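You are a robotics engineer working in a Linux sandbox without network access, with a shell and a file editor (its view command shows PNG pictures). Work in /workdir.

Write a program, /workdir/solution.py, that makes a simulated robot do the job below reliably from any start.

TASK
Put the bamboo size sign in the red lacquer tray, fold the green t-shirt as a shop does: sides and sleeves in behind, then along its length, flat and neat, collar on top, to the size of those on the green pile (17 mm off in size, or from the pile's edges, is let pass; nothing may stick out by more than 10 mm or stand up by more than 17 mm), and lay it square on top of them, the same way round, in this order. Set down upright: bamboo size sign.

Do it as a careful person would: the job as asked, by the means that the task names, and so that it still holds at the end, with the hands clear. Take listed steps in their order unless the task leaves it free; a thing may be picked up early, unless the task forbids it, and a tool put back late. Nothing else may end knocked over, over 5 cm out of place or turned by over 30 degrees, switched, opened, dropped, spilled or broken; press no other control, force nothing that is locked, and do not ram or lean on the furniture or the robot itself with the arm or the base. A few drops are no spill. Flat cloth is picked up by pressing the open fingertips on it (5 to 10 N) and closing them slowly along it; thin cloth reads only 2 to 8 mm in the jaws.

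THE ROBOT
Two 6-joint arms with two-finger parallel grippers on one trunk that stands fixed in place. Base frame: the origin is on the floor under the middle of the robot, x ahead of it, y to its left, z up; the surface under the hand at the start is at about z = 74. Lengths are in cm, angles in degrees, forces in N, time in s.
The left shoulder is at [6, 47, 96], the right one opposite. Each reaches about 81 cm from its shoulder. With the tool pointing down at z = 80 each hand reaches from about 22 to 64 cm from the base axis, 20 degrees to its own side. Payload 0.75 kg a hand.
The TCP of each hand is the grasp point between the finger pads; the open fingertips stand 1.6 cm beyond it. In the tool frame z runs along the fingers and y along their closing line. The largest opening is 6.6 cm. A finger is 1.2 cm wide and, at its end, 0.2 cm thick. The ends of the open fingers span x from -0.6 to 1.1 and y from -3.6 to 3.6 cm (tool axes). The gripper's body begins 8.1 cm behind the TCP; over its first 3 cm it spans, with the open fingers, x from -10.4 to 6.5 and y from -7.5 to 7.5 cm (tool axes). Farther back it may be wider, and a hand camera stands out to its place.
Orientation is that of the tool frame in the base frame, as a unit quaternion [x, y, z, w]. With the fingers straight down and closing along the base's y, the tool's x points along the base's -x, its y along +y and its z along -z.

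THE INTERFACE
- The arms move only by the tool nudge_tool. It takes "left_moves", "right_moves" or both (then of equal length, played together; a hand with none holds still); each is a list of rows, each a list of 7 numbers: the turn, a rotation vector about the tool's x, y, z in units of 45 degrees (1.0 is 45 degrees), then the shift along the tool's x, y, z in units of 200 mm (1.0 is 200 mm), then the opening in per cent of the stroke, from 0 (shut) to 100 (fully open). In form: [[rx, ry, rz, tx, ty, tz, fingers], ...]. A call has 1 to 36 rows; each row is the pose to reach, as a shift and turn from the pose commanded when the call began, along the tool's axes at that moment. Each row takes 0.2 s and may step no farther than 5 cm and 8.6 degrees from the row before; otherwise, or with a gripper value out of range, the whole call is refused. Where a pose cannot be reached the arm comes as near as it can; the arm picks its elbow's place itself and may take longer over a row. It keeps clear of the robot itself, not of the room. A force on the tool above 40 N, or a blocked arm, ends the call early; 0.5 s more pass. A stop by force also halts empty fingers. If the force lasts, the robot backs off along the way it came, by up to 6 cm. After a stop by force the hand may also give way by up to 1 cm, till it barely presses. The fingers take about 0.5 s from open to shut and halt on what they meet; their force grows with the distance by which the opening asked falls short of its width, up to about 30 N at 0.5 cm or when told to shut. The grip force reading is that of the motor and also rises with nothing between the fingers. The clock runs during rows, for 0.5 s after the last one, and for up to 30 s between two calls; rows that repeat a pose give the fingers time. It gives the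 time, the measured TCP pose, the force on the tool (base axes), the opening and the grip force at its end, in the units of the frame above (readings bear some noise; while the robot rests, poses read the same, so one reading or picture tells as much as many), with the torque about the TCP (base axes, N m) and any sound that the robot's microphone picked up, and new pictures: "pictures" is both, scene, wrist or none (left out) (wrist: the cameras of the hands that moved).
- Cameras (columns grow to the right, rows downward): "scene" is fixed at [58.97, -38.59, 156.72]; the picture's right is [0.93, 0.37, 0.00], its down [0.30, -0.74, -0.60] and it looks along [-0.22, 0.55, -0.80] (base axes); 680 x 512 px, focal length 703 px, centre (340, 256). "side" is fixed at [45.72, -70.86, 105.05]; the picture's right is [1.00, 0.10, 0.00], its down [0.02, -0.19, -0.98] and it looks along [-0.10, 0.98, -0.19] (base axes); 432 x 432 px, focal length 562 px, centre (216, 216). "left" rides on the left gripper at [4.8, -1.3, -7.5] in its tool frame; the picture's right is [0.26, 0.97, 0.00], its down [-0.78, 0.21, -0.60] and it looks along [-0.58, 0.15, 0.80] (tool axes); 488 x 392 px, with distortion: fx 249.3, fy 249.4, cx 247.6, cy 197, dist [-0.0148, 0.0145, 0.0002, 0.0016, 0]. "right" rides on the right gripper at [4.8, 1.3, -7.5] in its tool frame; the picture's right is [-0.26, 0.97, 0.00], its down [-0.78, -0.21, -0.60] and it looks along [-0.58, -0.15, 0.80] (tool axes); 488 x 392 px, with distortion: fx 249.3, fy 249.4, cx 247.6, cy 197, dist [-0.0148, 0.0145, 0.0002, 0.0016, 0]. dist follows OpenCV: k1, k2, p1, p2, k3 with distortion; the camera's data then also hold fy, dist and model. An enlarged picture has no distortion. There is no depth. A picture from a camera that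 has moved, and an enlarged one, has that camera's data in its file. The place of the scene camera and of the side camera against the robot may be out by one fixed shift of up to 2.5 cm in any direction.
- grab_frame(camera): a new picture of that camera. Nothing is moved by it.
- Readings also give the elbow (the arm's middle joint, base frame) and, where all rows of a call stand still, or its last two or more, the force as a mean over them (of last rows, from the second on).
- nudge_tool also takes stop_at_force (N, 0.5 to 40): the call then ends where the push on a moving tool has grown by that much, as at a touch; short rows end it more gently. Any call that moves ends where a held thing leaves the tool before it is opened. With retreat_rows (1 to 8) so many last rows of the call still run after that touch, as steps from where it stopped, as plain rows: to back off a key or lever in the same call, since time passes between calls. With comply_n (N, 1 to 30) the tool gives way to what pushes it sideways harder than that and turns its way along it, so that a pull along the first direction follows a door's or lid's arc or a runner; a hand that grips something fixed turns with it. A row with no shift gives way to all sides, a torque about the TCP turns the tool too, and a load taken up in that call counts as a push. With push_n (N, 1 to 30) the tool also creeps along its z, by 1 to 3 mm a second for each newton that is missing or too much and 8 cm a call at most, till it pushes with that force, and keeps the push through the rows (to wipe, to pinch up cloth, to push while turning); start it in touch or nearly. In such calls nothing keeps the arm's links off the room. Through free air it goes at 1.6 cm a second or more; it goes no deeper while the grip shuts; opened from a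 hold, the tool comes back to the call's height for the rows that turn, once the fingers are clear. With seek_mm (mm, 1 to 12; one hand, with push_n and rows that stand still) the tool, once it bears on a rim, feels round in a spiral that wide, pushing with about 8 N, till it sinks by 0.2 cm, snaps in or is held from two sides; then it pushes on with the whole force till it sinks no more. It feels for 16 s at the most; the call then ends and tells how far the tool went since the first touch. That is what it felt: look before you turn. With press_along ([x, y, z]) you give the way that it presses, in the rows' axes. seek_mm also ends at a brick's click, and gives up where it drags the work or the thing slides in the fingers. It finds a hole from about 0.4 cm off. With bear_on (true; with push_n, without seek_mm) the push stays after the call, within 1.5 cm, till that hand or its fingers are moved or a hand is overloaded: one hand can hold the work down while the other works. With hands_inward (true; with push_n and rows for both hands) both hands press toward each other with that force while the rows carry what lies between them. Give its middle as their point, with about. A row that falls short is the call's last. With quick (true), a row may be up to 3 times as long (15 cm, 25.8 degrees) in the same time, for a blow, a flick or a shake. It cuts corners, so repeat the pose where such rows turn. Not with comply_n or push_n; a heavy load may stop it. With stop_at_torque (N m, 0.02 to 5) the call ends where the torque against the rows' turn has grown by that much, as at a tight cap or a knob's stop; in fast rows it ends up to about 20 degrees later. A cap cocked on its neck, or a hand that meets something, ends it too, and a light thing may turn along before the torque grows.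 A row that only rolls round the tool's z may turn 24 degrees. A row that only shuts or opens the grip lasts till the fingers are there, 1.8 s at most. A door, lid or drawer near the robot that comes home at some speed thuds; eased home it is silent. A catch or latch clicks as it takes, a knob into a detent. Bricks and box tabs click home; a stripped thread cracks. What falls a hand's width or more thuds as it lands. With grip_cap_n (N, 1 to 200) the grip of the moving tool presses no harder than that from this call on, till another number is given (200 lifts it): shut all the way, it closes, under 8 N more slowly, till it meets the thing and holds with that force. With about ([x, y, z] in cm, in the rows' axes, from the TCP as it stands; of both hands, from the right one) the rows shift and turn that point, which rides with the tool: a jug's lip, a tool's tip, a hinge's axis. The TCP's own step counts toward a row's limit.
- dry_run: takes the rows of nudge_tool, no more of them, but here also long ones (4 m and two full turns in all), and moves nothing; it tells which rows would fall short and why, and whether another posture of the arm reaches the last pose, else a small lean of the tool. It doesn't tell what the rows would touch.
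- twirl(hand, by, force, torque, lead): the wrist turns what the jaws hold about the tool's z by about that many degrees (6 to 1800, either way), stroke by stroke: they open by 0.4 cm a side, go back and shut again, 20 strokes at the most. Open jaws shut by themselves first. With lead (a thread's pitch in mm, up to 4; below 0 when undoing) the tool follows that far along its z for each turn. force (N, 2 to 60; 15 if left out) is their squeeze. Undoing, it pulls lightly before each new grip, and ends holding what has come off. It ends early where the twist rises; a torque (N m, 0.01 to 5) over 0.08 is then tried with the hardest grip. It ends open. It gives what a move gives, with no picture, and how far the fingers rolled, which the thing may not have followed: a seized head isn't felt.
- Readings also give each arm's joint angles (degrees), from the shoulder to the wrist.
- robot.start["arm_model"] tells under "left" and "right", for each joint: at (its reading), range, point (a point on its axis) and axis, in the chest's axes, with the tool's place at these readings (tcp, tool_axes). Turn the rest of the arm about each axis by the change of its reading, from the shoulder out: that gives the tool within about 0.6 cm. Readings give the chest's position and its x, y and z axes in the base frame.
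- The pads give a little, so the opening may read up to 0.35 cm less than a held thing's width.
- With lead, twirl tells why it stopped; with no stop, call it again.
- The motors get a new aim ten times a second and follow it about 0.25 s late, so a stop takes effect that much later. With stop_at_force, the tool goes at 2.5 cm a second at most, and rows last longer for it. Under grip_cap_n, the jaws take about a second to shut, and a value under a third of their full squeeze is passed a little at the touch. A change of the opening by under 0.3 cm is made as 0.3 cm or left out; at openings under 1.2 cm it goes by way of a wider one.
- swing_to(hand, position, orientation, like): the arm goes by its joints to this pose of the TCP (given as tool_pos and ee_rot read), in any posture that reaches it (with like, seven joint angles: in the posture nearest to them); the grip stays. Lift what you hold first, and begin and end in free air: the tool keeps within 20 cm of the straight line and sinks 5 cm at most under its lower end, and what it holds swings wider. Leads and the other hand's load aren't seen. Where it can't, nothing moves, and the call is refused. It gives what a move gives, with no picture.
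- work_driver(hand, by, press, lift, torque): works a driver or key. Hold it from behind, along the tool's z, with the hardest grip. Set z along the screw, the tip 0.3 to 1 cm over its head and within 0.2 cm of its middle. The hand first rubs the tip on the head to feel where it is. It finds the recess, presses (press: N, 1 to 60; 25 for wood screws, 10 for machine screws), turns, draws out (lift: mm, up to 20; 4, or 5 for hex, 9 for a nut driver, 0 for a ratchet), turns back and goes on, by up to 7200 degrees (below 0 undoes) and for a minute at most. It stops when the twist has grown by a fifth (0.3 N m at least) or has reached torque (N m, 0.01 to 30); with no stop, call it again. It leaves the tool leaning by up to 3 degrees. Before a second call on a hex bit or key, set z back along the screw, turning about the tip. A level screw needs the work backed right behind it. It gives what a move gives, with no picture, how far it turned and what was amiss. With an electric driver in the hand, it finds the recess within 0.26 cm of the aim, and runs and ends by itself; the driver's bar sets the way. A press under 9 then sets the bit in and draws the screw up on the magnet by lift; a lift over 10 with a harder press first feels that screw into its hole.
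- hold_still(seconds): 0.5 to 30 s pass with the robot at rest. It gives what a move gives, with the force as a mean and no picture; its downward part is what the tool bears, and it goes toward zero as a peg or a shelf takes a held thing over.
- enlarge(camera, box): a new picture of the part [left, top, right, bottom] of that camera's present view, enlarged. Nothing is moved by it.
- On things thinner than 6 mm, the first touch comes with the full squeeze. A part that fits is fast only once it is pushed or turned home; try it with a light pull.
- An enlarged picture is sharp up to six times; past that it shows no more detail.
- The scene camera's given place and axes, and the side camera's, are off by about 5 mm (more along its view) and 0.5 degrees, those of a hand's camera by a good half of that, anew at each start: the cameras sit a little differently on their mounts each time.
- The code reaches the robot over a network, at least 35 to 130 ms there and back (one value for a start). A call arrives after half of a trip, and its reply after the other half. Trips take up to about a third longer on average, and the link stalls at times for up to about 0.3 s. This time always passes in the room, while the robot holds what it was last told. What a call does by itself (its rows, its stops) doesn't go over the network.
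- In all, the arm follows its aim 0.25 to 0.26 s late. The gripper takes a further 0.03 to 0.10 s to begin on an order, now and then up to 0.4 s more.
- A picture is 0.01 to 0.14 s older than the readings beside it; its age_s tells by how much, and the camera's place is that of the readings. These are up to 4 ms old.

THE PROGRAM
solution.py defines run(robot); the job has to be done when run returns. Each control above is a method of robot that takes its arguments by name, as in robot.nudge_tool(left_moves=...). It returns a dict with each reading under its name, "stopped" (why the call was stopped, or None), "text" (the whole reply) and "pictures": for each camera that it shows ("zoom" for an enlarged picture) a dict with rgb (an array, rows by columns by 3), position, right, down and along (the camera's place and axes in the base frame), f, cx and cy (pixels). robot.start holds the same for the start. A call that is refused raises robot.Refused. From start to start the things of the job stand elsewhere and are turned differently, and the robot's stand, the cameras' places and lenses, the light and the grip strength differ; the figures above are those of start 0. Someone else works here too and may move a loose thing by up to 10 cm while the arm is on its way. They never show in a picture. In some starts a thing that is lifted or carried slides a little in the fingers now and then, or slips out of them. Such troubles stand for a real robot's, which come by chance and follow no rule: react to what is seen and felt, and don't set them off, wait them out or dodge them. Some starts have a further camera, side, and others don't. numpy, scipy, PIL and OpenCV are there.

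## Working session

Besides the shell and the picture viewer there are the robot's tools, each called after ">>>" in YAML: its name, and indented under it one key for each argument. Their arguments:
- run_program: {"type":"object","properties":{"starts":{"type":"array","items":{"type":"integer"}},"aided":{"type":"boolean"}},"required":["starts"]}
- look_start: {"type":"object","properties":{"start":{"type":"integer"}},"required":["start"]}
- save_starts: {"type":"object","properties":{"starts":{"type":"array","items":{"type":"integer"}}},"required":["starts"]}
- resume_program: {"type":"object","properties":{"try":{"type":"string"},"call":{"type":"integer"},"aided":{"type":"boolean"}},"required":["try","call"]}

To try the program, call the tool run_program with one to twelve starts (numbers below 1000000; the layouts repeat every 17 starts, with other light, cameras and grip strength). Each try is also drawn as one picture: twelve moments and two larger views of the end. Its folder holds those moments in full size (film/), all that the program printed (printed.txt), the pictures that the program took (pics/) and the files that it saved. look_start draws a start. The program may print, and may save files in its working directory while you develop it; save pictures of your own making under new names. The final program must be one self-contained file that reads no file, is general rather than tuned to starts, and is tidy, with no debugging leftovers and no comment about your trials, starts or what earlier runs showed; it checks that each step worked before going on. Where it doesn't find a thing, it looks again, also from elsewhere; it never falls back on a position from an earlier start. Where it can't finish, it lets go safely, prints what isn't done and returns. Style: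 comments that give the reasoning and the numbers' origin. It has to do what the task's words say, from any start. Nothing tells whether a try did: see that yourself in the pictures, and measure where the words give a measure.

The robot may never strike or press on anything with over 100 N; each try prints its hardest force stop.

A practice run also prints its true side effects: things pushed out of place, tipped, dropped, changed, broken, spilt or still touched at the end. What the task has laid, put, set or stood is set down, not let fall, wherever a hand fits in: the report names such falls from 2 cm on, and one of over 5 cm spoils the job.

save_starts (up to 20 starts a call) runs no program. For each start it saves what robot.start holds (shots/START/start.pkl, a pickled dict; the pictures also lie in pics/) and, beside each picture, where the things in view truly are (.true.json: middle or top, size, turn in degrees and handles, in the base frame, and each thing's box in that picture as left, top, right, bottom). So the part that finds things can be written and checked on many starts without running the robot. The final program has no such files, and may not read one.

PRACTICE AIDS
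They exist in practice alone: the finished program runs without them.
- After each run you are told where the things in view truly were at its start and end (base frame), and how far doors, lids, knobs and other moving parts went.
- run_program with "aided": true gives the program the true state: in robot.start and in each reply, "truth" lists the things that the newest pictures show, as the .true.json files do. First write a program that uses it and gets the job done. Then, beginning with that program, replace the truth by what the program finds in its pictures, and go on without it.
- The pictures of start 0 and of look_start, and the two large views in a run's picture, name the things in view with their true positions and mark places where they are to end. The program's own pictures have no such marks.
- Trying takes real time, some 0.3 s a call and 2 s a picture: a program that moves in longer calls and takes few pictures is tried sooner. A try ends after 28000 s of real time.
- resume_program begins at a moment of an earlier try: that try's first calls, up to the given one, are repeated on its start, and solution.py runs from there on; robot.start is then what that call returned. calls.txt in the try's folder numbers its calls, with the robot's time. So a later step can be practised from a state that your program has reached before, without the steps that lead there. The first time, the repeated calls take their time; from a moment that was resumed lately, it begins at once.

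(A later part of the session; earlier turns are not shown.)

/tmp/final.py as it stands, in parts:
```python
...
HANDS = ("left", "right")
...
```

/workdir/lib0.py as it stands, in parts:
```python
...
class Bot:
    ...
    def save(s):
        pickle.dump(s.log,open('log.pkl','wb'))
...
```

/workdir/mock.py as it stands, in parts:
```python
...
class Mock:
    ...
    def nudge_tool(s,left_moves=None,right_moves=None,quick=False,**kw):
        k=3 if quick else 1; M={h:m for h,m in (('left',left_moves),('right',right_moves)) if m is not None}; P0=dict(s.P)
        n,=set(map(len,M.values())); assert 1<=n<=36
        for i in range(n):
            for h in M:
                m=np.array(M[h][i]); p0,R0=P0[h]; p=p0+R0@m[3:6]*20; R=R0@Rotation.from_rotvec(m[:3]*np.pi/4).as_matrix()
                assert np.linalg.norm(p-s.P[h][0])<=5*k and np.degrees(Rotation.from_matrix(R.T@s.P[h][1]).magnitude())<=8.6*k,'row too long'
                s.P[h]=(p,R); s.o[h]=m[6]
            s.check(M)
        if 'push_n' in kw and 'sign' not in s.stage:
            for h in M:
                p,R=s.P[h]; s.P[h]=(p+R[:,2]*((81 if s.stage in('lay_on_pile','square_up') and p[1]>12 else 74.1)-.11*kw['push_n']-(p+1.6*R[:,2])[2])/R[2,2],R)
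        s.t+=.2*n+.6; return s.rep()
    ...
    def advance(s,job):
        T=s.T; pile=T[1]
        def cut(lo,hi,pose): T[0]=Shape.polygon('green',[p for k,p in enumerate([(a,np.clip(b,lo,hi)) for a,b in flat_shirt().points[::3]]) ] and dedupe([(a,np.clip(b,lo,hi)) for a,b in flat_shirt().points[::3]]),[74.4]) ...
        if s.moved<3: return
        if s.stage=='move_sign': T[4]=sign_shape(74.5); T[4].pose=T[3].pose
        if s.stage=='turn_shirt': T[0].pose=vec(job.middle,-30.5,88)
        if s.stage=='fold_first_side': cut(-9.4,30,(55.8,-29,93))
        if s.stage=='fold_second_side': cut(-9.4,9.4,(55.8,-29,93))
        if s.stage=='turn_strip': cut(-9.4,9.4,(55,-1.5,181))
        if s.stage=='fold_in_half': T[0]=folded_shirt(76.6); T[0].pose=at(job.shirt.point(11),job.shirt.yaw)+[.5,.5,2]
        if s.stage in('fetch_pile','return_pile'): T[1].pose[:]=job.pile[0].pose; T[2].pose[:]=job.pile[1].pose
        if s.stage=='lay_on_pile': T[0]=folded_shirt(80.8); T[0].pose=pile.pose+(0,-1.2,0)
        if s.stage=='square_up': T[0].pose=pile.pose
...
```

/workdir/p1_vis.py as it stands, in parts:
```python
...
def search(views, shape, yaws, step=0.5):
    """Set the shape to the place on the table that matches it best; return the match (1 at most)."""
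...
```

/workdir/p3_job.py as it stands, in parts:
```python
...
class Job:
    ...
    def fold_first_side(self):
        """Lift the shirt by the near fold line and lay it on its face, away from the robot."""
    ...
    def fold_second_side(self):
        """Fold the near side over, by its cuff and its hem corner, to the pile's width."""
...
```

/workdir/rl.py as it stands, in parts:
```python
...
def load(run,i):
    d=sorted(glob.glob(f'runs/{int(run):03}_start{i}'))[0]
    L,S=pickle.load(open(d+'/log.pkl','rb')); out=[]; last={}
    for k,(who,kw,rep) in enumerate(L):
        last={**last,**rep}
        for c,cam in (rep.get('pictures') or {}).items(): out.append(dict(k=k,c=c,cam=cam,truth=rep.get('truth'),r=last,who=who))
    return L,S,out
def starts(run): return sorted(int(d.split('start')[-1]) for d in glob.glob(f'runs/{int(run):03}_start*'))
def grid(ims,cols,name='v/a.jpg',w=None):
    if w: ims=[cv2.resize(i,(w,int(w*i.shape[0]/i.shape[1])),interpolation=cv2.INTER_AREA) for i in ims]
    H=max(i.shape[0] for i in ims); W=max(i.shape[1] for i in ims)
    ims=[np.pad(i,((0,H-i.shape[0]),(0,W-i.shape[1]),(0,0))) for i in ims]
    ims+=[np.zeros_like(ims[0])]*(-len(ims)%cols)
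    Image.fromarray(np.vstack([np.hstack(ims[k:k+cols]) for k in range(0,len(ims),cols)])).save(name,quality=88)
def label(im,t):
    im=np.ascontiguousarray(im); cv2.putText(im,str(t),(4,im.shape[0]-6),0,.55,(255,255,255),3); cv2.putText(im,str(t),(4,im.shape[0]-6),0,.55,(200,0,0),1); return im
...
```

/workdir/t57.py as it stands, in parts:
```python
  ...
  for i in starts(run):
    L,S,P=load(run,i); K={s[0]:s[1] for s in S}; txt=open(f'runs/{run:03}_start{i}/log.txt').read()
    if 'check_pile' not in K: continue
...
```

```bash
cd /workdir && for i in 722 922; do echo $i; grep -B9 MISSED runs/024_start$i/log.txt | cut -c1-230; done; python3 fin.py 24; grep -h -E "# (sides|aside)" runs/024_start*/log.txt | paste - -
```

```text
722
  # hand error right [0.52, -0.02, -0.18, 0.49, -0.64, -0.85] [0.63] 350.0
[124] clamp.hover.travel t=143.4 | l [48.3, 4.4, 85.3] F=[-11, 10, 0] w=6.59 g=0 | r [48.2, -9.6, 85.3] F=[-8, -5, 1] w=6.59 g=0
[125] clamp_far_end.clamp.hover t=144.8 | l [48.4, 4.4, 78.9] F=[2, -1, 2] w=6.59 g=0 | r [48.4, -9.5, 78.9] F=[0, 0, 2] w=6.59 g=0
  # hand error left [0.64, -0.65, 0.5, -2.11, -0.25, 1.16] [0.06] 158.0
  # hand error right [0.45, 0.17, -0.08, 0.25, -0.5, -2.27] [0.24] 200.0
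[128] clamp.press.shift t=147.5 | l [46.8, 4.9, 74.3] F=[-12, 11, 8] w=6.53 g=0 | r [47.6, -9.9, 74.6] F=[-9, -7, 8] w=6.56 g=0
[129] clamp_far_end.clamp.shut t=149.8 | l [43.7, 4.0, 73.8] F=[-2, 2, 10] w=0.46 g=33 | r [44.6, -9.1, 74.3] F=[10, 3, 8] w=0.81 g=16
[130] clamp_far_end.clamp.shut t=150.6 | l [43.7, 4.0, 73.8] F=[-2, 4, 9] w=0.46 g=33 | r [44.6, -9.1, 74.3] F=[9, 3, 8] w=0.81 g=16
  # grips [4.61, -6.08] [4.23, 6.16]
  # MISSED the jaws haven't got it
--
  # hand error right [0.51, -0.04, -0.19, 0.47, -0.58, -0.85] [0.63] 359.0
[144] clamp.hover.travel t=162.7 | l [46.9, 4.3, 85.5] F=[-11, 9, -1] w=6.56 g=0 | r [46.8, -9.7, 85.7] F=[-8, -5, 1] w=6.59 g=0
[145] clamp_far_end.clamp.hover t=164.1 | l [47.2, 4.0, 79.0] F=[0, -1, 2] w=6.56 g=0 | r [47.0, -9.6, 79.4] F=[1, 1, 2] w=6.59 g=0
  # hand error left [0.64, -0.57, 0.59, -2.39, -0.28, 1.28] [0.09] 151.0
  # hand error right [0.68, 0.03, -0.09, 0.27, -0.46, -1.22] [0.31] 211.0
[148] clamp.press.shift t=166.8 | l [45.9, 4.9, 74.3] F=[-4, 5, 6] w=6.53 g=0 | r [46.3, -9.7, 74.6] F=[-7, -5, 4] w=6.59 g=0
[149] clamp_far_end.clamp.shut t=169.2 | l [42.7, 4.4, 73.8] F=[4, 0, 6] w=0.46 g=33 | r [43.3, -9.0, 74.3] F=[8, 2, 9] w=0.81 g=19
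[150] clamp_far_end.clamp.shut t=169.9 | l [42.7, 4.4, 73.8] F=[4, -1, 7] w=0.46 g=33 | r [43.3, -9.0, 74.3] F=[8, 2, 9] w=0.81 g=19
  # grips [4.52, -6.57] [4.35, 6.24]
  # MISSED the jaws haven't got it
922
  # hand error right [0.1, -0.29, 0.04, 0.33, -0.4, -0.51] [0.45] 446.0
[125] clamp.hover.travel t=152.4 | l [47.0, 5.9, 85.3] F=[-9, 7, 0] w=6.59 g=0 | r [47.2, -9.0, 85.8] F=[-8, -5, 2] w=6.59 g=0
[126] clamp_far_end.clamp.hover t=153.8 | l [47.4, 5.7, 78.9] F=[0, -1, 3] w=6.59 g=0 | r [47.6, -8.6, 79.2] F=[0, 0, 2] w=6.59 g=0
  # hand error left [0.58, 0.33, -0.62, 2.0, -0.17, 0.43] [0.0] 243.0
  # hand error right [0.2, -0.09, 0.27, -0.18, 0.37, -1.54] [0.07] 209.0
[129] clamp.press.shift t=156.8 | l [47.4, 5.6, 74.9] F=[-10, 10, 9] w=6.51 g=0 | r [47.2, -8.2, 75.0] F=[-8, -7, 8] w=6.53 g=0
[130] clamp_far_end.clamp.shut t=159.2 | l [44.7, 5.7, 74.5] F=[-2, 4, 6] w=0.41 g=24 | r [44.3, -7.3, 74.7] F=[4, 0, 8] w=1.08 g=22
[131] clamp_far_end.clamp.shut t=160.1 | l [44.7, 5.7, 74.5] F=[-1, 3, 7] w=0.41 g=24 | r [44.3, -7.3, 74.7] F=[5, 0, 8] w=1.08 g=22
  # grips [3.98, -7.21] [4.15, 6.17]
  # MISSED the jaws haven't got it
720 FL[9.9 9.5] FR[10.5 -8.1] NL[-10.1   8.1] NR[-10.7  -8.7] neck[11.1 -0.2] ctr[-0.8 -0.1] yaw 3 top 3.0 grip  hem 0.31/0.4
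722 FL[11.2  8.3] FR[11.9 -7.9] NL[-9.1  8.1] NR[-10.4  -8.2] neck[11.  -2.5] ctr[-0.2 -0.5] yaw 1 top 3.3 grip  hem 0.3/0.32
918 FL[9.5 9.6] FR[ 9.3 -9.3] NL[-11.    7.9] NR[-11.8  -8.4] neck[10.2 -0.4] ctr[-1.2 -0.1] yaw 1 top 2.9 grip  hem 0.35/0.35
920 FL[9.9 9.8] FR[10.4 -7.8] NL[-10.8   7.8] NR[-10.6  -8.5] neck[10.7 -0.9] ctr[-0.8  0.4] yaw 4 top 3.3 grip  hem 0.28/0.4
922 FL[ 8.6 10. ] FR[ 9.5 -6.8] NL[-10.5   8.1] NR[-11.1  -8.6] neck[9.5 0.4] ctr[-1.7  0.3] yaw 5 top 3.2 grip  hem 0.43/0.35
925 FL[9.2 9.1] FR[ 8.5 -8.8] NL[-10.6   8.8] NR[-11.7  -8.1] neck[ 9.4 -0.8] ctr[-1.8 -0.2] yaw -1 top 3.6 grip  hem 0.35/0.72
926 FL[10.7  9. ] FR[11.7 -8.5] NL[-9.9  7.6] NR[-9.6 -8.3] neck[11.6 -1.9] ctr[ 0.1 -0.2] yaw 2 top 3.3 grip  hem 0.31/0.39
928 FL[8.2 9.8] FR[ 8.4 -8.8] NL[-10.9   8.2] NR[-11.5  -8.9] neck[ 9.1 -0.1] ctr[-1.9 -0. ] yaw 3 top 3.0 grip  hem 0.38/0.32
930 FL[9.6 9.1] FR[ 9.1 -8.9] NL[-10.6   7.8] NR[-11.6  -8.2] neck[10.1 -0.8] ctr[-1.3 -0.3] yaw 1 top 3.5 grip  hem 0.38/0.32
932 FL[9.  9.7] FR[ 9.6 -7.7] NL[-10.4   8.5] NR[-11.1  -8.4] neck[10.2  1.1] ctr[-1.3  0.1] yaw 3 top 3.3 grip  hem 0.38/0.29
934 FL[9.6 9.2] FR[  6.8 -10.3] NL[-9.3  8.7] NR[-10.8  -8. ] neck[ 9.7 -0.6] ctr[-1.1 -0.1] yaw -3 top 3.3 grip  hem 0.44/0.36
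  # sides [11.76, -7.37] [-0.75, 1.55]	  # aside 3.05
  # sides [9.96, -9.2] [-0.27, -0.13]	  # aside -0.44
  # sides [10.14, -9.84] [0.13, -0.21]	  # aside -0.77
  # sides [9.99, -9.78] [-0.85, 0.5]	  # aside -0.09
  # sides [11.36, -9.95] [-0.2, -0.28]	  # aside -0.27
  # sides [10.19, -8.55] [-1.25, 0.42]	  # aside 0.54
  # sides [9.66, -9.05] [-1.46, 0.72]	  # aside 0.33
  # sides [10.36, -9.88] [0.17, -0.39]	  # aside -0.84
  # sides [10.45, -9.34] [-1.65, 0.28]	  # aside 0.13
  # sides [9.57, -9.76] [-0.74, 0.1]	  # aside -0.69
  # sides [9.89, -8.81] [-1.23, 0.98]	  # aside 0.81
  # sides [10.06, -10.09] [-1.01, 1.04]	  # aside 0.33
```

```bash
cd /workdir && cat vis.py | head -40; cat > t59.py <<'EOF'
from rl import *
run,i=int(sys.argv[1]),int(sys.argv[2]); L,S,P=load(run,i); st=S[1][2]; ims=[]
for k in map(int,sys.argv[3:]):
    p=[p for p in P if p['k']==k][0]; ims.append(label(p['cam']['rgb'].copy(),f"{k} {p['c']} {p['who']}"))
grid(ims,3,w=488)
EOF
python3 t59.py 24 717 31 32 52 55 56 57 61 73 78
```

```text
import numpy as np, cv2, pickle, json
from PIL import Image
def project(cam,P):
    P=np.asarray(P,float); d=P-np.asarray(cam['position'])
    z=d@np.asarray(cam['along']); z=np.where(z<1e-3,1e-3,z)
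    x=d@np.asarray(cam['right'])/z; y=d@np.asarray(cam['down'])/z
    if 'dist' in cam and cam['dist'] is not None:
        k1,k2,p1,p2,k3=cam['dist']; r2=np.minimum(x*x+y*y,4)
        s=1+k1*r2+k2*r2*r2+k3*r2**3
        x,y=x*s+2*p1*x*y+p2*(r2+2*x*x),y*s+p1*(r2+2*y*y)+2*p2*x*y
    return np.stack([cam['f']*x+cam['cx'],cam.get('fy',cam['f'])*y+cam['cy']],-1)
def top(cam,z=74.3,x0=10,x1=80,y0=-50,y1=50,s=10,grid=True):
    X,Y=np.meshgrid(np.arange(x1,x0,-1/s),np.arange(y1,y0,-1/s),indexing='ij')
    uv=(project(cam,np.stack([X,Y,np.full_like(X,z)],-1))-0.5).astype(np.float32)
    im=cv2.remap(cam['rgb'],uv[...,0],uv[...,1],cv2.INTER_LINEAR)
    if grid:
        o=im.copy()
        for x in range(int(np.ceil(x0/5))*5,int(x1),5):
            r=int((x1-x)*s); cv2.line(o,(0,r),(im.shape[1],r),(255,255,0),1)
        for y in range(int(np.ceil(y0/5))*5,int(y1),5):
            c=int((y1-y)*s); cv2.line(o,(c,0),(c,im.shape[0]),(255,255,0),1)
        im=cv2.addWeighted(im,.8,o,.2,0)
        for x in range(int(np.ceil(x0/10))*10,int(x1),10): cv2.putText(im,str(x),(0,int((x1-x)*s)),0,.4,(255,255,0))
        for y in range(int(np.ceil(y0/10))*10,int(y1),10): cv2.putText(im,str(y),(int((y1-y)*s),10),0,.4,(255,255,0))
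    return im
def ray(cam,u,v):
    x=(u-cam['cx'])/cam['f']; y=(v-cam['cy'])/cam.get('fy',cam['f'])
    return np.asarray(cam['along'])+x*np.asarray(cam['right'])+y*np.asarray(cam['down'])
def hit(cam,u,v,z,ax=2):
    d=ray(cam,u,v); p=np.asarray(cam['position']); return p+d*(z-p[ax])/d[ax]
def start(i): return pickle.load(open(f'shots/{i}/start.pkl','rb'))
def greenness(rgb):
    b=cv2.GaussianBlur(rgb.astype(np.float32),(0,0),.8)
    return (b[...,1]-(b[...,0]+b[...,2])/2)/(b[...,1]+10)
def pics(run):
    import glob
    L=pickle.load(open(glob.glob(f'runs/{run}*')[0]+'/log.pkl' if not __import__('os').path.isdir(f'runs/{run}') else f'runs/{run}/log.pkl','rb')); out=[]; last={}
    for k,(tag,rep,cmd) in enumerate(L):
        last={**last,**rep}
        for c,cam in (rep.get('pictures') or {}).items(): out.append((k,c,cam,rep.get('truth'),last))
```

View /workdir/v/a.jpg

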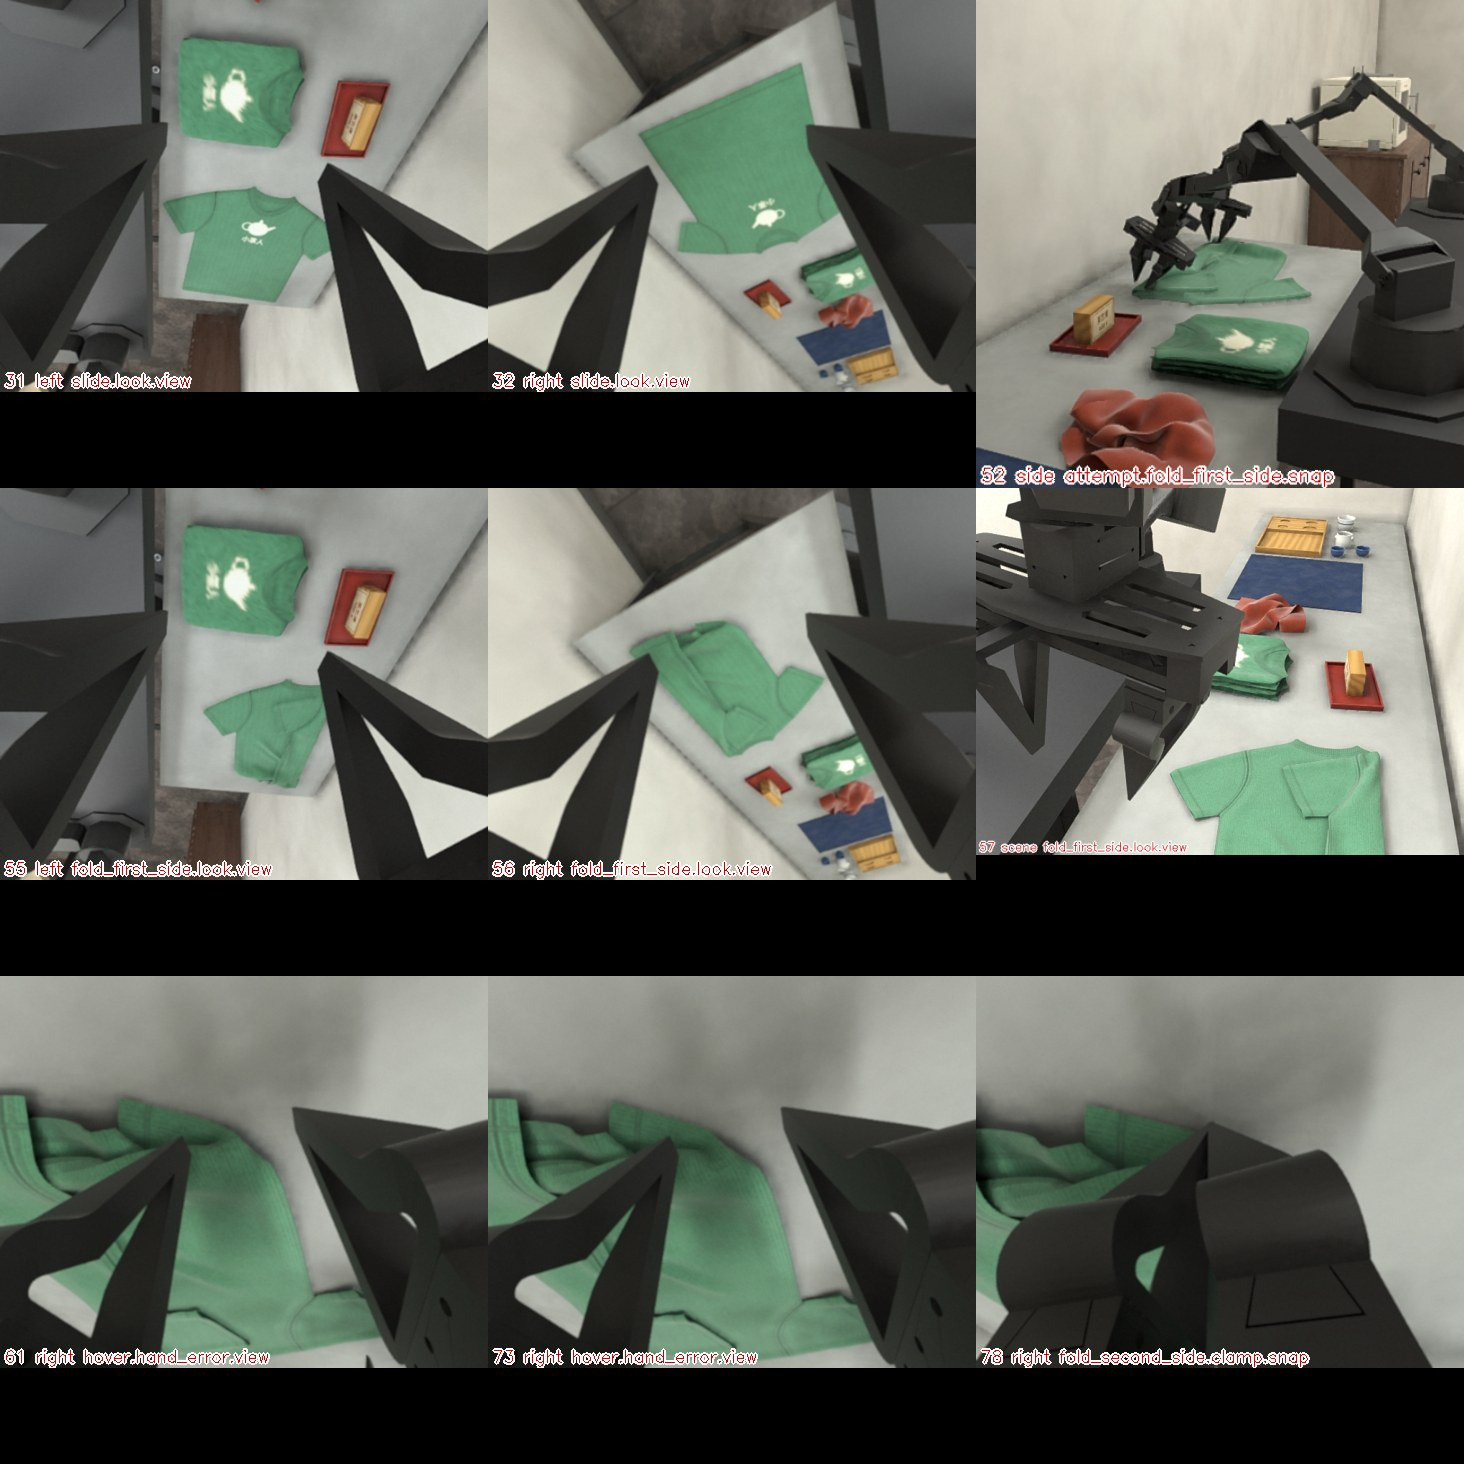

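```bash
cd /workdir && cat t50.py; ls runs | sed 's/_start.*//' | uniq -c | tr '\n' ' '; cat > t60.py <<'EOF'
import re,glob,numpy as np
rows=[]
for f in sorted(glob.glob('runs/0[12]*_start*/log.txt')):
    txt=open(f).read(); m=re.search(r'== fold_first_side(.*?)\n== fold_second_side(.*?)clamp',txt,re.S)
    if not m: continue
    a,b=m.groups(); ws=[]
    for l in a.split('\n'):
        r=re.search(r'\| r \[(.*?)\] F=\[(.*?)\] w=([\d.]+) g=(\d+)',l)
        if r and ('press' in l or 'shut' in l or 'carry' in l): ws.append((l.split()[1].split('.')[-1 if 'shut' in l else -2][0],float(r[1].split(',')[2]),eval(r[2])[2],float(r[3]),r[4]))
    he=re.findall(r'hand error right (\[.*?\])',a)
    far=re.findall(r'far (\[.*?\])',b); pt=re.findall(r'part \[.*?\] ([\d.]+)',b)
    c=[w for w in ws if w[0]=='c']
    if not c: continue
    rows.append((c[0][3],f[5:-8],far[:1],pt[1:2],he[-1:],[w[1:] for w in ws if w[0]!='c'][::1 if len(ws)>5 else 2]))
for r in sorted(rows)[:45]: print(*r)
print(len(rows),[r[0] for r in sorted(rows)[45:]])
print([ (r[0],r[1],r[2],r[3]) for r in sorted(rows)[45:] if r[3] and float(r[3][0])<.9])
EOF
python3 t60.py
```

```text
import re,glob
for d in sorted(glob.glob('runs/0[12]*_start*')):
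    if int(d[5:8])<14: continue
    try: txt=open(d+'/log.txt').read()
    except: continue
    out=[];pt=None
    for l in txt.split('\n'):
        m=re.match(r'\[(\d+)\] (\S+) t=([\d.]+)',l)
        if not m: continue
        t=float(m[3])
        if 'pinch.shut' in m[2] and t-pt>1.2:
            out.append(' '.join(f"{h}{w}/{g}" for h,w,g in re.findall(r'\| (\w) .*?w=([\d.]+) g=(\d+)',l))+f'({t-pt:.1f}s)')
        if 'fold_first_side.carry' in m[2] and (not out or not out[-1].startswith('->')):
            out.append('-> '+' '.join(f"{h}{w}" for h,w,g in re.findall(r'\| (\w) .*?w=([\d.]+) g=(\d+)',l)))
        pt=t
    print(d[5:], ' ; '.join(out))
      1 002       3 003       2 004       6 006       4 007       1 008      12 009       8 010       8 011      12 012      12 013      12 014      12 015      12 016      12 017      12 018      12 019      12 020      12 021      12 022      12 023      12 024 0.26 018_start309 ['[6.83, 9.07]'] ['1.0'] ['[0.01, -0.7, -0.13, -0.12, 1.16, -1.4]'] [(74.2, 8, 3.56, '0'), (74.2, 9, 0.26, '33')]
0.27 024_start717 ['[5.36, 9.52]'] ['0.67'] ['[-0.15, -0.76, -0.09, -0.05, 1.63, -1.73]'] [(74.3, 8, 3.54, '0'), (74.2, 10, 0.21, '28'), (74.2, 11, 0.21, '28'), (74.3, 9, 3.98, '0'), (74.2, 12, 0.29, '28'), (74.2, 11, 0.29, '28')]
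0.28 023_start819 ['[7.04, 8.74]'] ['1.0'] ['[-0.43, -1.14, -0.02, -0.33, 1.82, -1.65]'] [(74.2, 8, 3.52, '0'), (74.2, 7, 0.32, '22')]
0.29 018_start315 ['[8.05, 8.36]'] ['1.0'] ['[0.24, 0.0, -0.21, -0.71, -0.31, 2.12]'] [(74.3, 7, 3.54, '0'), (74.2, 10, 0.31, '22')]
0.29 023_start724 ['[5.45, 8.56]'] ['1.0'] ['[0.39, 0.21, -0.26, -0.1, -1.04, 0.77]'] [(74.3, 8, 3.6, '1'), (74.3, 9, 0.21, '25'), (74.3, 9, 0.21, '25'), (74.3, 9, 4.03, '1'), (74.3, 11, 0.56, '4'), (74.3, 11, 0.55, '4')]
0.3 018_start313 ['[8.82, 8.94]'] ['1.0'] ['[0.11, 0.09, -0.01, 0.16, -0.89, -0.18]'] [(74.3, 10, 3.61, '0'), (74.2, 10, 0.3, '31')]
0.3 018_start318 ['[8.34, 8.41]'] ['1.0'] ['[0.38, -0.16, -0.23, -0.91, -0.58, 0.98]'] [(74.3, 7, 3.56, '0'), (74.3, 9, 0.68, '3')]
0.3 019_start411 ['[9.83, 9.83]'] ['1.0'] ['[-0.17, -0.79, -0.11, -0.11, 1.52, -2.04]'] [(74.2, 8, 3.54, '0'), (74.2, 9, 0.21, '27'), (74.2, 9, 0.21, '27'), (74.2, 11, 3.98, '0'), (74.2, 11, 0.21, '33'), (74.2, 10, 0.21, '33'), (74.2, 12, 4.39, '0'), (74.2, 12, 0.23, '20'), (74.2, 12, 0.23, '20'), (74.2, 12, 4.35, '0'), (74.2, 12, 0.21, '33'), (74.2, 13, 0.21, '33'), (74.3, 8, 3.63, '0'), (74.2, 10, 0.3, '27'), (74.2, 11, 0.3, '26')]
0.3 019_start424 ['[7.21, 8.91]'] ['1.0'] ['[-0.11, 0.11, 0.06, 0.79, 0.14, 1.34]'] [(74.2, 8, 3.61, '0'), (74.2, 9, 0.3, '31')]
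0.3 020_start517 ['[8.14, 9.06]'] ['1.0'] ['[0.08, 0.05, 0.19, 0.5, -1.56, 0.05]'] [(74.3, 7, 3.57, '0'), (74.2, 9, 0.19, '33'), (74.2, 10, 0.19, '33'), (74.3, 12, 4.03, '1'), (74.2, 11, 0.3, '30'), (74.2, 12, 0.3, '30')]
0.3 020_start519 ['[7.13, 9.65]'] ['1.0'] ['[0.11, 0.04, -0.06, -0.49, -0.38, 2.0]'] [(74.2, 8, 3.6, '1'), (74.3, 11, 0.3, '33')]
0.3 020_start522 ['[7.01, 9.53]'] ['1.0'] ['[0.03, 0.05, -0.0, -0.6, -0.2, 0.24]'] [(74.3, 8, 3.55, '0'), (74.3, 10, 0.33, '34')]
0.31 017_start204 ['[7.13, 8.58]'] ['1.0'] ['[-0.16, -0.13, 0.08, -0.19, 0.12, 0.9]'] [(74.3, 8, 3.59, '0')]
0.31 017_start208 ['[7.47, 8.27]'] ['1.0'] ['[0.02, -0.2, -0.03, -0.58, -0.38, -1.05]'] [(74.2, 8, 3.59, '0')]
0.31 017_start212 ['[7.28, 9.02]'] ['1.0'] ['[0.52, -0.02, 0.03, 0.21, -1.18, -0.56]'] [(74.2, 9, 3.56, '0')]
0.31 018_start316 ['[8.25, 8.48]'] ['1.0'] ['[0.2, 0.31, -0.15, -0.19, -0.71, 1.64]'] [(74.3, 8, 3.61, '0'), (74.3, 8, 0.32, '30')]
0.31 019_start413 ['[7.07, 8.97]'] ['1.0'] ['[-0.25, -0.15, 0.14, 0.35, 0.41, 1.13]'] [(74.2, 8, 3.59, '0'), (74.2, 11, 0.31, '33')]
0.31 019_start422 ['[6.97, 9.18]'] ['1.0'] ['[0.12, -0.3, -0.09, -0.28, -0.11, -0.62]'] [(74.2, 10, 3.64, '0'), (74.2, 9, 0.31, '34')]
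0.31 021_start619 ['[7.16, 9.18]'] ['1.0'] ['[-0.01, 0.01, 0.02, 0.16, -0.87, -0.05]'] [(74.3, 8, 3.57, '0'), (74.2, 9, 0.17, '29'), (74.2, 10, 0.17, '28'), (74.3, 10, 4.01, '1'), (74.2, 11, 0.24, '26'), (74.2, 10, 0.24, '27'), (74.3, 12, 4.42, '1'), (74.2, 11, 0.54, '4'), (74.2, 10, 0.54, '3')]
0.31 021_start628 ['[7.52, 8.25]'] ['1.0'] ['[-0.04, 0.15, 0.04, 0.87, 0.11, 1.2]'] [(74.2, 9, 3.56, '0'), (74.2, 8, 0.62, '3')]
0.31 022_start718 ['[7.24, 8.79]'] ['1.0'] ['[0.34, -0.29, -0.19, -0.25, -1.01, -1.21]'] [(74.2, 9, 3.59, '0'), (74.2, 10, 0.31, '33')]
0.31 022_start723 ['[8.53, 8.15]'] ['1.0'] ['[-0.02, 0.28, 0.0, -0.38, 0.13, 1.05]'] [(74.2, 7, 3.6, '1'), (74.3, 11, 0.61, '4')]
0.32 017_start205 ['[7.37, 9.11]'] ['1.0'] ['[0.12, 0.05, -0.07, 0.86, -0.13, -0.19]'] [(74.2, 8, 3.62, '0')]
0.32 017_start214 ['[7.58, 8.41]'] ['1.0'] ['[0.17, 0.16, -0.12, -0.17, -0.85, 1.44]'] [(74.3, 8, 3.56, '0')]
0.32 017_start216 ['[8.6, 9.13]'] ['1.0'] ['[-0.07, -0.23, 0.03, -0.91, -0.16, 1.48]'] [(74.3, 8, 3.58, '0')]
0.32 018_start312 ['[6.64, 9.19]'] ['1.0'] ['[-0.21, -0.64, -0.0, 0.29, 0.84, -3.5]'] [(74.2, 7, 3.58, '0'), (74.2, 9, 0.61, '3')]
0.32 019_start408 ['[7.13, 9.36]'] ['1.0'] ['[0.12, -0.32, -0.03, -0.33, -0.41, 1.23]'] [(74.3, 8, 3.59, '0'), (74.2, 9, 0.76, '4')]
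0.32 020_start511 ['[7.45, 9.16]'] ['1.0'] ['[0.09, 0.09, 0.13, 1.19, -0.41, -0.52]'] [(74.2, 8, 3.63, '0'), (74.2, 10, 0.32, '33')]
0.32 020_start514 ['[7.39, 8.52]'] ['1.0'] ['[0.0, -0.12, -0.01, -0.3, -0.3, -0.85]'] [(74.2, 8, 3.58, '0'), (74.2, 11, 0.32, '33')]
0.32 021_start612 ['[7.22, 8.51]'] ['1.0'] ['[-0.4, -0.09, 0.23, -0.03, 0.4, 0.63]'] [(74.3, 8, 3.58, '0'), (74.3, 10, 0.32, '32')]
0.32 021_start616 ['[7.22, 8.73]'] ['1.0'] ['[-0.05, -0.28, -0.01, -0.49, -0.22, -1.1]'] [(74.2, 8, 3.56, '0'), (74.3, 10, 0.32, '30')]
0.32 021_start620 ['[7.32, 9.26]'] ['1.0'] ['[0.21, -0.13, 0.17, 0.51, -0.95, -0.6]'] [(74.2, 6, 3.61, '0'), (74.2, 11, 0.34, '31')]
0.32 021_start622 ['[8.84, 8.84]'] ['1.0'] ['[0.07, 0.1, -0.15, -0.16, -0.55, -0.05]'] [(74.3, 9, 3.55, '0'), (74.3, 10, 0.32, '33')]
0.32 021_start625 ['[6.8, 9.3]'] ['1.0'] ['[-0.18, -0.25, 0.11, -0.75, 0.26, 3.41]'] [(74.2, 7, 3.59, '0'), (74.2, 10, 0.55, '5')]
0.32 022_start714 ['[7.26, 8.94]'] ['1.0'] ['[-0.02, -0.12, 0.02, -0.14, -0.08, 0.72]'] [(74.3, 9, 3.6, '0'), (74.2, 11, 0.32, '28')]
0.32 022_start722 ['[6.91, 9.35]'] ['1.0'] ['[-0.01, 0.03, 0.05, 0.19, -0.23, -0.58]'] [(74.2, 7, 3.56, '0'), (74.2, 9, 0.3, '33')]
0.32 022_start727 ['[7.43, 8.77]'] ['1.0'] ['[0.13, -0.61, -0.16, -0.95, -0.16, 3.25]'] [(74.2, 8, 3.6, '0'), (74.2, 9, 0.65, '5')]
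0.32 022_start729 ['[7.66, 8.74]'] ['1.0'] ['[0.12, 0.11, -0.09, -0.64, -0.17, -4.95]'] [(74.3, 6, 3.53, '0'), (74.2, 8, 0.36, '27')]
0.32 023_start720 ['[6.68, 9.26]'] ['1.0'] ['[0.13, -0.33, -0.13, 0.3, 0.49, -3.75]'] [(74.2, 7, 3.55, '0'), (74.2, 10, 0.59, '3')]
0.32 023_start722 ['[6.61, 9.41]'] ['1.0'] ['[-0.06, 0.1, 0.04, 0.25, -0.2, -0.67]'] [(74.2, 8, 3.59, '0'), (74.2, 11, 0.32, '32')]
0.32 023_start827 ['[7.41, 8.34]'] ['1.0'] ['[0.16, 0.01, 0.08, 0.66, -0.61, -2.51]'] [(74.2, 7, 3.61, '0'), (74.1, 10, 0.32, '34')]
0.32 024_start720 ['[7.25, 8.43]'] ['1.0'] ['[0.11, -0.36, -0.02, 0.46, 0.25, -3.84]'] [(74.2, 9, 3.58, '0'), (74.2, 9, 0.79, '3')]
0.32 024_start722 ['[6.88, 8.94]'] ['1.0'] ['[-0.05, 0.02, 0.03, 0.19, -0.24, -0.53]'] [(74.2, 9, 3.59, '0'), (74.2, 12, 0.32, '30')]
0.32 024_start930 ['[7.0, 8.21]'] ['1.0'] ['[0.06, 0.03, -0.04, -0.92, -0.16, 1.51]'] [(74.3, 8, 3.58, '0'), (74.3, 9, 0.32, '30')]
0.32 024_start932 ['[7.36, 8.26]'] ['1.0'] ['[0.04, 0.12, 0.01, -0.29, 0.02, -1.17]'] [(74.2, 7, 3.63, '0'), (74.2, 11, 0.32, '33')]
93 [0.33, 0.33, 0.33, 0.33, 0.33, 0.33, 0.34, 0.34, 0.34, 0.34, 0.34, 0.34, 0.34, 0.34, 0.34, 0.34, 0.34, 0.34, 0.34, 0.34, 0.35, 0.35, 0.35, 0.35, 0.35, 0.35, 0.35, 0.35, 0.35, 0.36, 0.36, 0.36, 0.36, 0.36, 0.36, 0.36, 0.36, 0.36, 0.36, 0.36, 0.36, 0.37, 0.38, 0.38, 0.47, 0.48, 0.49, 0.53]
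[(0.33, '023_start717', ['[4.8, 9.23]'], ['0.87'])]
```

```bash
cd /workdir && cat > t61.py <<'EOF'
from rl import *
import re,pickle
np.set_printoptions(suppress=True,linewidth=250,precision=2)
from multiprocessing import Pool
def one(a):
    run,i=a
    try: L,S,P=load(run,i)
    except Exception: return []
    txt=open(f'runs/{run:03}_start{i}/log.txt').read(); out=[]
    for si,st in enumerate(('fold_first_side','fold_second_side','fold_in_half','lay_on_pile')):
        m=re.search(rf'== {st} \(after call (\d+)(.*?)\n== ',txt,re.S)
        if not m: continue
        k0=int(m[1]); ks=[k for k in range(k0,len(L)) if 'shut' in L[k][0]]
        if not ks or 'shut' not in m[2]: continue
        k=ks[0]; pre=m[2][:m[2].index('shut')]
        for hi,h in enumerate(HANDS):
            e=np.array(eval(re.findall(rf'hand error {h} (\[.*?\])',pre)[-1]))
            def tilt(k,err=False):
                R=Rotation.from_quat(L[k][2][h+'_ee_rot']).as_matrix()
                if err: R=cv2.Rodrigues(np.radians(e[3:]))[0]@R
                y=R[:,1]*np.sign(R[0,1]); return np.degrees(np.arcsin(y[2]))   # + : far finger higher
            w=min(L[j][2][h+'_width'] for j in range(k,k+6) if h+'_width' in L[j][2])
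            kh=[j for j in range(k0,k) if L[j][0].endswith('hover')][-1]
            out.append([si,hi,run,i,tilt(kh),tilt(k-1),tilt(k),tilt(k-1,True)-tilt(k-1),L[k][2][h+'_width'],w])
    return out
R=np.array(sum(Pool(6).map(one,[(r,i) for r in range(17,25) for i in starts(r)]),[])); pickle.dump(R,open('t61.pkl','wb'))
for hi in (0,1):
    Q=R[(R[:,0]==0)&(R[:,1]==hi)]; t=Q[:,5]+Q[:,7]; print(HANDS[hi],'hover',Q[:,4].mean(),Q[:,4].std(),'press',Q[:,5].mean(),Q[:,5].std(),'shut',Q[:,6].mean(),Q[:,6].std(),'err',Q[:,7].mean(),Q[:,7].std())
    o=np.argsort(t); print(' '.join(f'{t[j]:.1f}:{Q[j,9]*100:.0f}' for j in o))
EOF
python3 t61.py
```

```text
left hover 0.6116044910310928 0.18048452753170488 press 0.8829988061917513 0.18293573771565236 shut 1.066261141452584 0.2255866331925562 err 0.13776446018959948 0.47013965282925685
-0.1:34 -0.1:31 -0.0:36 0.1:32 0.1:33 0.1:32 0.2:32 0.2:32 0.2:32 0.3:33 0.4:36 0.5:32 0.5:32 0.5:35 0.5:30 0.6:32 0.6:33 0.6:32 0.6:32 0.7:33 0.7:34 0.7:42 0.7:32 0.7:34 0.7:32 0.7:32 0.8:31 0.8:31 0.8:31 0.8:31 0.8:35 0.8:32 0.9:30 0.9:31 0.9:34 0.9:34 0.9:32 0.9:34 0.9:42 0.9:31 0.9:31 0.9:33 0.9:33 1.0:32 1.0:33 1.0:35 1.0:34 1.0:32 1.0:31 1.0:38 1.1:35 1.1:42 1.1:31 1.1:38 1.1:29 1.1:33 1.1:32 1.1:32 1.1:41 1.2:32 1.2:32 1.2:36 1.2:32 1.2:32 1.2:30 1.2:30 1.2:32 1.2:30 1.2:32 1.2:65 1.3:30 1.3:31 1.3:30 1.3:33 1.3:34 1.4:32 1.4:32 1.4:32 1.4:31 1.4:33 1.4:28 1.5:30 1.6:29 1.6:27 1.7:32 1.7:32 1.8:31 1.8:29 1.8:32 1.8:30 1.9:30 1.9:31 1.9:30 2.0:29 2.1:30 2.5:29
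right hover 0.40571804140410644 0.23537557803609185 press 0.5403258445375304 0.2304068768293537 shut 0.7623076970669059 0.24288743273577323 err 0.12435114898435173 0.6525125177370226
-1.4:28 -1.4:21 -1.3:21 -1.2:22 -1.1:20 -0.7:32 -0.6:36 -0.5:34 -0.5:26 -0.2:32 -0.1:34 -0.1:36 -0.1:36 0.0:31 0.1:32 0.1:31 0.1:34 0.1:34 0.1:32 0.2:35 0.2:32 0.2:36 0.2:36 0.3:49 0.3:35 0.4:35 0.4:53 0.5:35 0.5:37 0.5:46 0.5:33 0.5:31 0.5:36 0.5:32 0.5:30 0.6:32 0.6:31 0.6:31 0.6:34 0.6:32 0.6:34 0.6:32 0.7:32 0.7:36 0.7:38 0.7:35 0.7:32 0.7:31 0.7:33 0.7:34 0.8:21 0.8:32 0.8:32 0.8:32 0.8:31 0.8:34 0.8:33 0.8:30 0.9:30 0.9:31 0.9:36 0.9:30 0.9:32 0.9:35 0.9:36 1.0:28 1.0:34 1.0:34 1.0:30 1.0:34 1.0:38 1.1:32 1.1:30 1.1:36 1.1:48 1.2:20 1.2:34 1.2:33 1.2:32 1.3:32 1.3:32 1.3:34 1.4:31 1.4:30 1.4:32 1.4:21 1.5:31 1.5:32 1.5:36 1.5:17 1.8:36 1.8:20 2.0:19 2.1:20 2.3:31 2.4:35
```

```bash
cd /workdir && python3 - <<'EOF'
import pickle,numpy as np
R=pickle.load(open('t61.pkl','rb'))
for si in (1,2,3):
  for hi in (0,1):
    Q=R[(R[:,0]==si)&(R[:,1]==hi)&(R[:,2]>=19)]; t=Q[:,5]+Q[:,7]; print(si,hi,'press %.1f %.1f err %.1f %.1f'%(Q[:,5].mean(),Q[:,5].std(),Q[:,7].mean(),Q[:,7].std()))
    o=np.argsort(t); print(' '.join(f'{t[j]:.0f}:{Q[j,9]*100:.0f}'+'*'*int(Q[j,2]==24) for j in o))
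EOF
grep -h "# grips" runs/024*/log.txt | awk '{print}' | paste - - - -; grep "# packet" runs/024*/log.txt | uniq | cut -c15-17,27-; python3 t59.py 24 722 126 131 146 151 166 171; cp v/a.jpg v/b.jpg;  python3 t59.py 24 922 127 132 147 152;  python3 -c "
from PIL import Image
a,b=Image.open('v/b.jpg'),Image.open('v/a.jpg'); c=Image.new('RGB',(a.width,a.height+b.height)); c.paste(a,(0,0)); c.paste(b,(0,a.height)); c.save('v/a.jpg')"
```

```text
1 0 press 8.7 0.2 err 0.2 0.7
7:24* 8:21 8:24 8:24 8:24 8:23 8:22 8:19 8:19 8:35 8:23* 8:18 8:18 8:20* 8:22 8:18 8:20* 8:23 8:24* 9:19 9:16 9:20 9:17 9:24 9:22 9:20 9:19 9:18 9:23 9:22 9:23 9:23 9:22 9:26 9:21 9:22* 9:19 9:19* 9:24 9:22 9:20* 9:19 9:25 9:18 9:18 9:15 9:17 9:18 9:23 9:23 9:26 9:18* 9:22 9:18 9:20 9:16 9:22 10:22 10:18 10:24* 10:20 10:24 10:17 10:23 10:20 10:23 11:20 11:150* 11:17 11:20*
1 1 press 8.3 0.2 err -0.3 0.7
6:20 6:207* 6:20 6:21 7:22 7:23 7:20 7:22* 7:16 7:20 8:22 8:24* 8:18 8:19 8:23 8:19* 8:22 8:21 8:22 8:22* 8:20 8:22 8:22* 8:22 8:19 8:21 8:19 8:22 8:21 8:18 8:22 8:18 8:19 8:20 8:22 8:20 8:19 8:20 8:20* 8:19 8:21 8:22* 8:22* 8:19 8:22 8:19 8:22 8:20 8:21 8:21* 8:21 8:21 8:20* 8:22 8:19 8:20 8:21 8:21 8:21 9:20 9:22 9:20 9:18 9:21 9:22 9:18 9:19 9:23 10:20 10:20*
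2 0 press 0.4 3.3 err 0.2 0.4
-4:68 -4:43 -4:35 -4:32 -4:30 -4:30 -4:34 -4:36 -3:31 -3:58 -2:80 -2:34 -2:38 -2:40* -2:72 -2:40 -1:35 -1:62 -1:34 -1:31 -1:57 -1:38* -1:32 -1:35* -1:41* -1:33 -1:38* -0:29 -0:32 0:36 0:34 0:38 0:29 0:29 0:29 1:31 1:30 1:27 1:30* 1:35 1:28 1:38* 1:36 1:25 1:32 1:36 1:29 1:48 2:29 2:31* 2:42 2:27 2:34 2:30 2:35* 3:29 3:34 3:34 3:29 3:69 4:29 4:32 4:34 4:31 5:31* 6:28* 10:25 11:23 11:18
2 1 press -1.6 2.3 err 0.2 0.4
-6:33 -6:35 -6:28 -5:27 -5:32 -5:36 -5:32 -5:32 -4:36 -4:36 -4:36* -4:33 -4:37 -4:34 -4:35* -3:32 -3:31 -3:72 -3:34 -3:35 -3:32 -3:70 -3:32 -3:35* -2:34 -2:31 -2:29 -2:30 -2:34 -2:34 -2:27 -2:30 -2:72* -2:36 -1:31 -1:40 -1:70 -1:62 -1:41 -1:32* -1:30 -1:32 -1:39* -1:29 -1:29 -0:32* -0:30 -0:32 -0:27 0:37 0:32* 1:37 1:57 1:27 1:44 1:32 1:29 1:34 1:27 1:24 1:33 1:29 2:39* 2:40* 2:29* 2:35 3:32 5:37 5:40
3 0 press -9.1 2.4 err 0.3 0.6
-12:72 -12:78 -12:68 -12:69 -12:65 -12:71 -12:73 -12:71 -12:78 -12:74 -11:68 -11:73 -11:77 -11:65* -11:79 -11:75 -11:67 -11:71 -11:67* -11:72 -10:72 -10:76 -10:75 -10:74 -10:80* -10:75* -10:77 -10:72 -10:70* -10:66 -10:70 -9:70 -9:74* -9:70 -9:41* -9:70 -9:67 -9:70 -9:74 -9:67 -9:70 -9:68 -9:76 -8:46* -8:72 -8:47 -8:68 -8:66 -8:70 -8:73 -7:70 -7:67 -7:68* -7:78 -7:44* -7:67 -7:75 -7:70 -6:69 -6:70* -5:74 -5:67 -5:60 -5:66 -4:76 -4:70 -4:73 -3:66 -0:62
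3 1 press -12.2 0.5 err 0.0 0.7
-14:78 -14:76 -14:62 -14:80 -13:74 -13:80 -13:74 -13:72* -13:74 -13:69 -13:73 -13:66 -13:74 -13:69 -13:72 -13:75 -13:74 -13:72 -13:76 -13:75 -13:77* -13:74 -13:72 -13:77 -12:70 -12:77 -12:70 -12:76 -12:74 -12:75 -12:62* -12:77 -12:72* -12:78* -12:70 -12:73 -12:69 -12:108* -12:72 -12:73 -12:70 -12:70 -12:64* -12:74 -12:68 -12:70 -12:79 -12:75 -12:72 -12:74 -12:69 -12:67 -11:78 -11:86 -11:70 -11:69* -11:69 -11:76 -11:70* -11:84 -11:78 -11:66 -11:70* -11:75 -11:77 -11:81* -11:76 -11:70 -10:72
  # grips [2.66, -5.07] [2.92, 5.14]	  # grips [4.03, -6.29] [4.43, 6.4]	  # grips [2.79, -4.92] [2.64, 5.41]	  # grips [4.61, -6.08] [4.23, 6.16]
  # grips [4.52, -6.57] [4.35, 6.24]	  # grips [4.6, -6.6] [4.26, 6.19]	  # grips [2.78, -5.29] [3.1, 5.29]	  # grips [4.13, -6.81] [4.07, 7.06]
  # grips [2.49, -4.51] [2.84, 5.19]	  # grips [4.62, -6.62] [4.35, 5.88]	  # grips [2.71, -5.64] [2.92, 5.76]	  # grips [3.98, -7.21] [4.15, 6.17]
  # grips [4.22, -6.59] [4.5, 6.09]	  # grips [2.6, -5.98] [2.8, 5.41]	  # grips [3.65, -6.7] [3.84, 6.82]	  # grips [2.76, -4.85] [2.96, 5.32]
  # grips [4.3, -6.47] [4.1, 6.33]	  # grips [2.95, -4.95] [2.94, 5.69]	  # grips [4.2, -6.73] [4.0, 6.87]	  # grips [2.8, -5.12] [2.74, 5.83]
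  # grips [4.45, -6.64] [4.01, 7.02]	  # grips [2.93, -5.23] [2.93, 5.24]	  # grips [4.43, -6.74] [4.54, 6.4]	  # grips [2.77, -5.59] [3.13, 4.79]
  # grips [4.1, -6.93] [4.84, 5.63]			
720  # packet [49.58, -2.81, 178.36] [9.07, 8.79] [8.12, 8.42] [-0.05, -0.04] [22.3, 1.0]
720  # packet [49.6, -2.79, 178.62] [8.67, 8.49] [8.67, 8.73] [-0.1, 0.09] [22.32, 0.92]
722  # packet [49.08, -2.56, 181.56] [8.49, 8.38] [8.27, 8.8] [-0.1, 0.1] [22.32, 0.1]
722  # packet [49.07, -2.62, 181.52] [8.36, 8.44] [8.36, 8.8] [-0.14, 0.16] [22.31, 0.05]
722  # packet [48.1, -2.58, 181.9] [8.07, 8.9] [8.06, 8.88] [-0.04, 0.02] [21.34, -0.02]
722  # packet [46.92, -2.53, 182.59] [8.05, 8.82] [7.97, 9.01] [-0.05, 0.04] [20.17, -0.17]
918  # packet [48.17, -2.35, 179.89] [8.81, 8.23] [8.68, 8.68] [-0.24, 0.26] [21.37, 0.08]
918  # packet [48.17, -2.34, 179.81] [8.76, 8.18] [8.75, 8.72] [-0.25, 0.25] [21.37, 0.12]
920  # packet [48.33, -2.3, 180.43] [8.5, 8.91] [8.7, 8.55] [0.01, -0.03] [21.92, 0.52]
920  # packet [48.37, -2.3, 180.27] [8.6, 8.83] [8.58, 8.65] [0.08, -0.08] [21.95, 0.58]
922  # packet [48.92, -1.35, 177.54] [8.65, 8.33] [8.53, 8.5] [-0.09, 0.09] [21.43, 0.14]
922  # packet [48.92, -1.37, 177.64] [8.54, 8.34] [8.56, 8.58] [-0.11, 0.11] [21.44, 0.08]
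922  # packet [47.63, -1.54, 175.73] [8.2, 8.41] [8.1, 8.73] [-0.16, 0.14] [20.15, 0.53]
925  # packet [47.28, -3.73, 179.37] [8.87, 9.54] [8.39, 9.28] [-0.06, -0.02] [21.72, 0.47]
925  # packet [47.31, -3.73, 179.52] [8.68, 9.42] [8.58, 9.45] [-0.01, 0.02] [21.75, 0.41]
926  # packet [48.75, -3.86, 182.01] [8.67, 8.43] [8.39, 8.41] [-0.05, 0.02] [22.31, -0.01]
926  # packet [48.74, -3.9, 181.95] [8.5, 8.36] [8.5, 8.47] [-0.05, 0.05] [22.3, -0.01]
928  # packet [47.92, -1.82, 178.01] [8.51, 8.59] [8.28, 9.37] [-0.35, 0.36] [20.92, 0.23]
928  # packet [47.91, -1.8, 177.97] [8.41, 8.57] [8.4, 9.34] [-0.36, 0.36] [20.91, 0.26]
930  # packet [48.1, -1.21, 180.37] [8.43, 8.31] [8.19, 8.58] [-0.12, 0.12] [20.88, 0.6]
930  # packet [48.11, -1.2, 180.43] [8.3, 8.27] [8.31, 8.58] [-0.15, 0.15] [20.89, 0.58]
932  # packet [47.92, 0.41, 181.52] [8.53, 8.69] [8.8, 9.07] [-0.31, 0.22] [22.34, 0.13]
932  # packet [47.92, 0.39, 181.29] [8.65, 8.73] [8.63, 9.17] [-0.21, 0.21] [22.35, 0.2]
934  # packet [48.32, -1.88, 180.42] [8.81, 8.68] [8.69, 9.16] [-0.19, 0.19] [21.97, 0.21]
934  # packet [48.31, -1.92, 180.35] [8.77, 8.65] [8.76, 9.15] [-0.23, 0.23] [21.97, 0.2]
```

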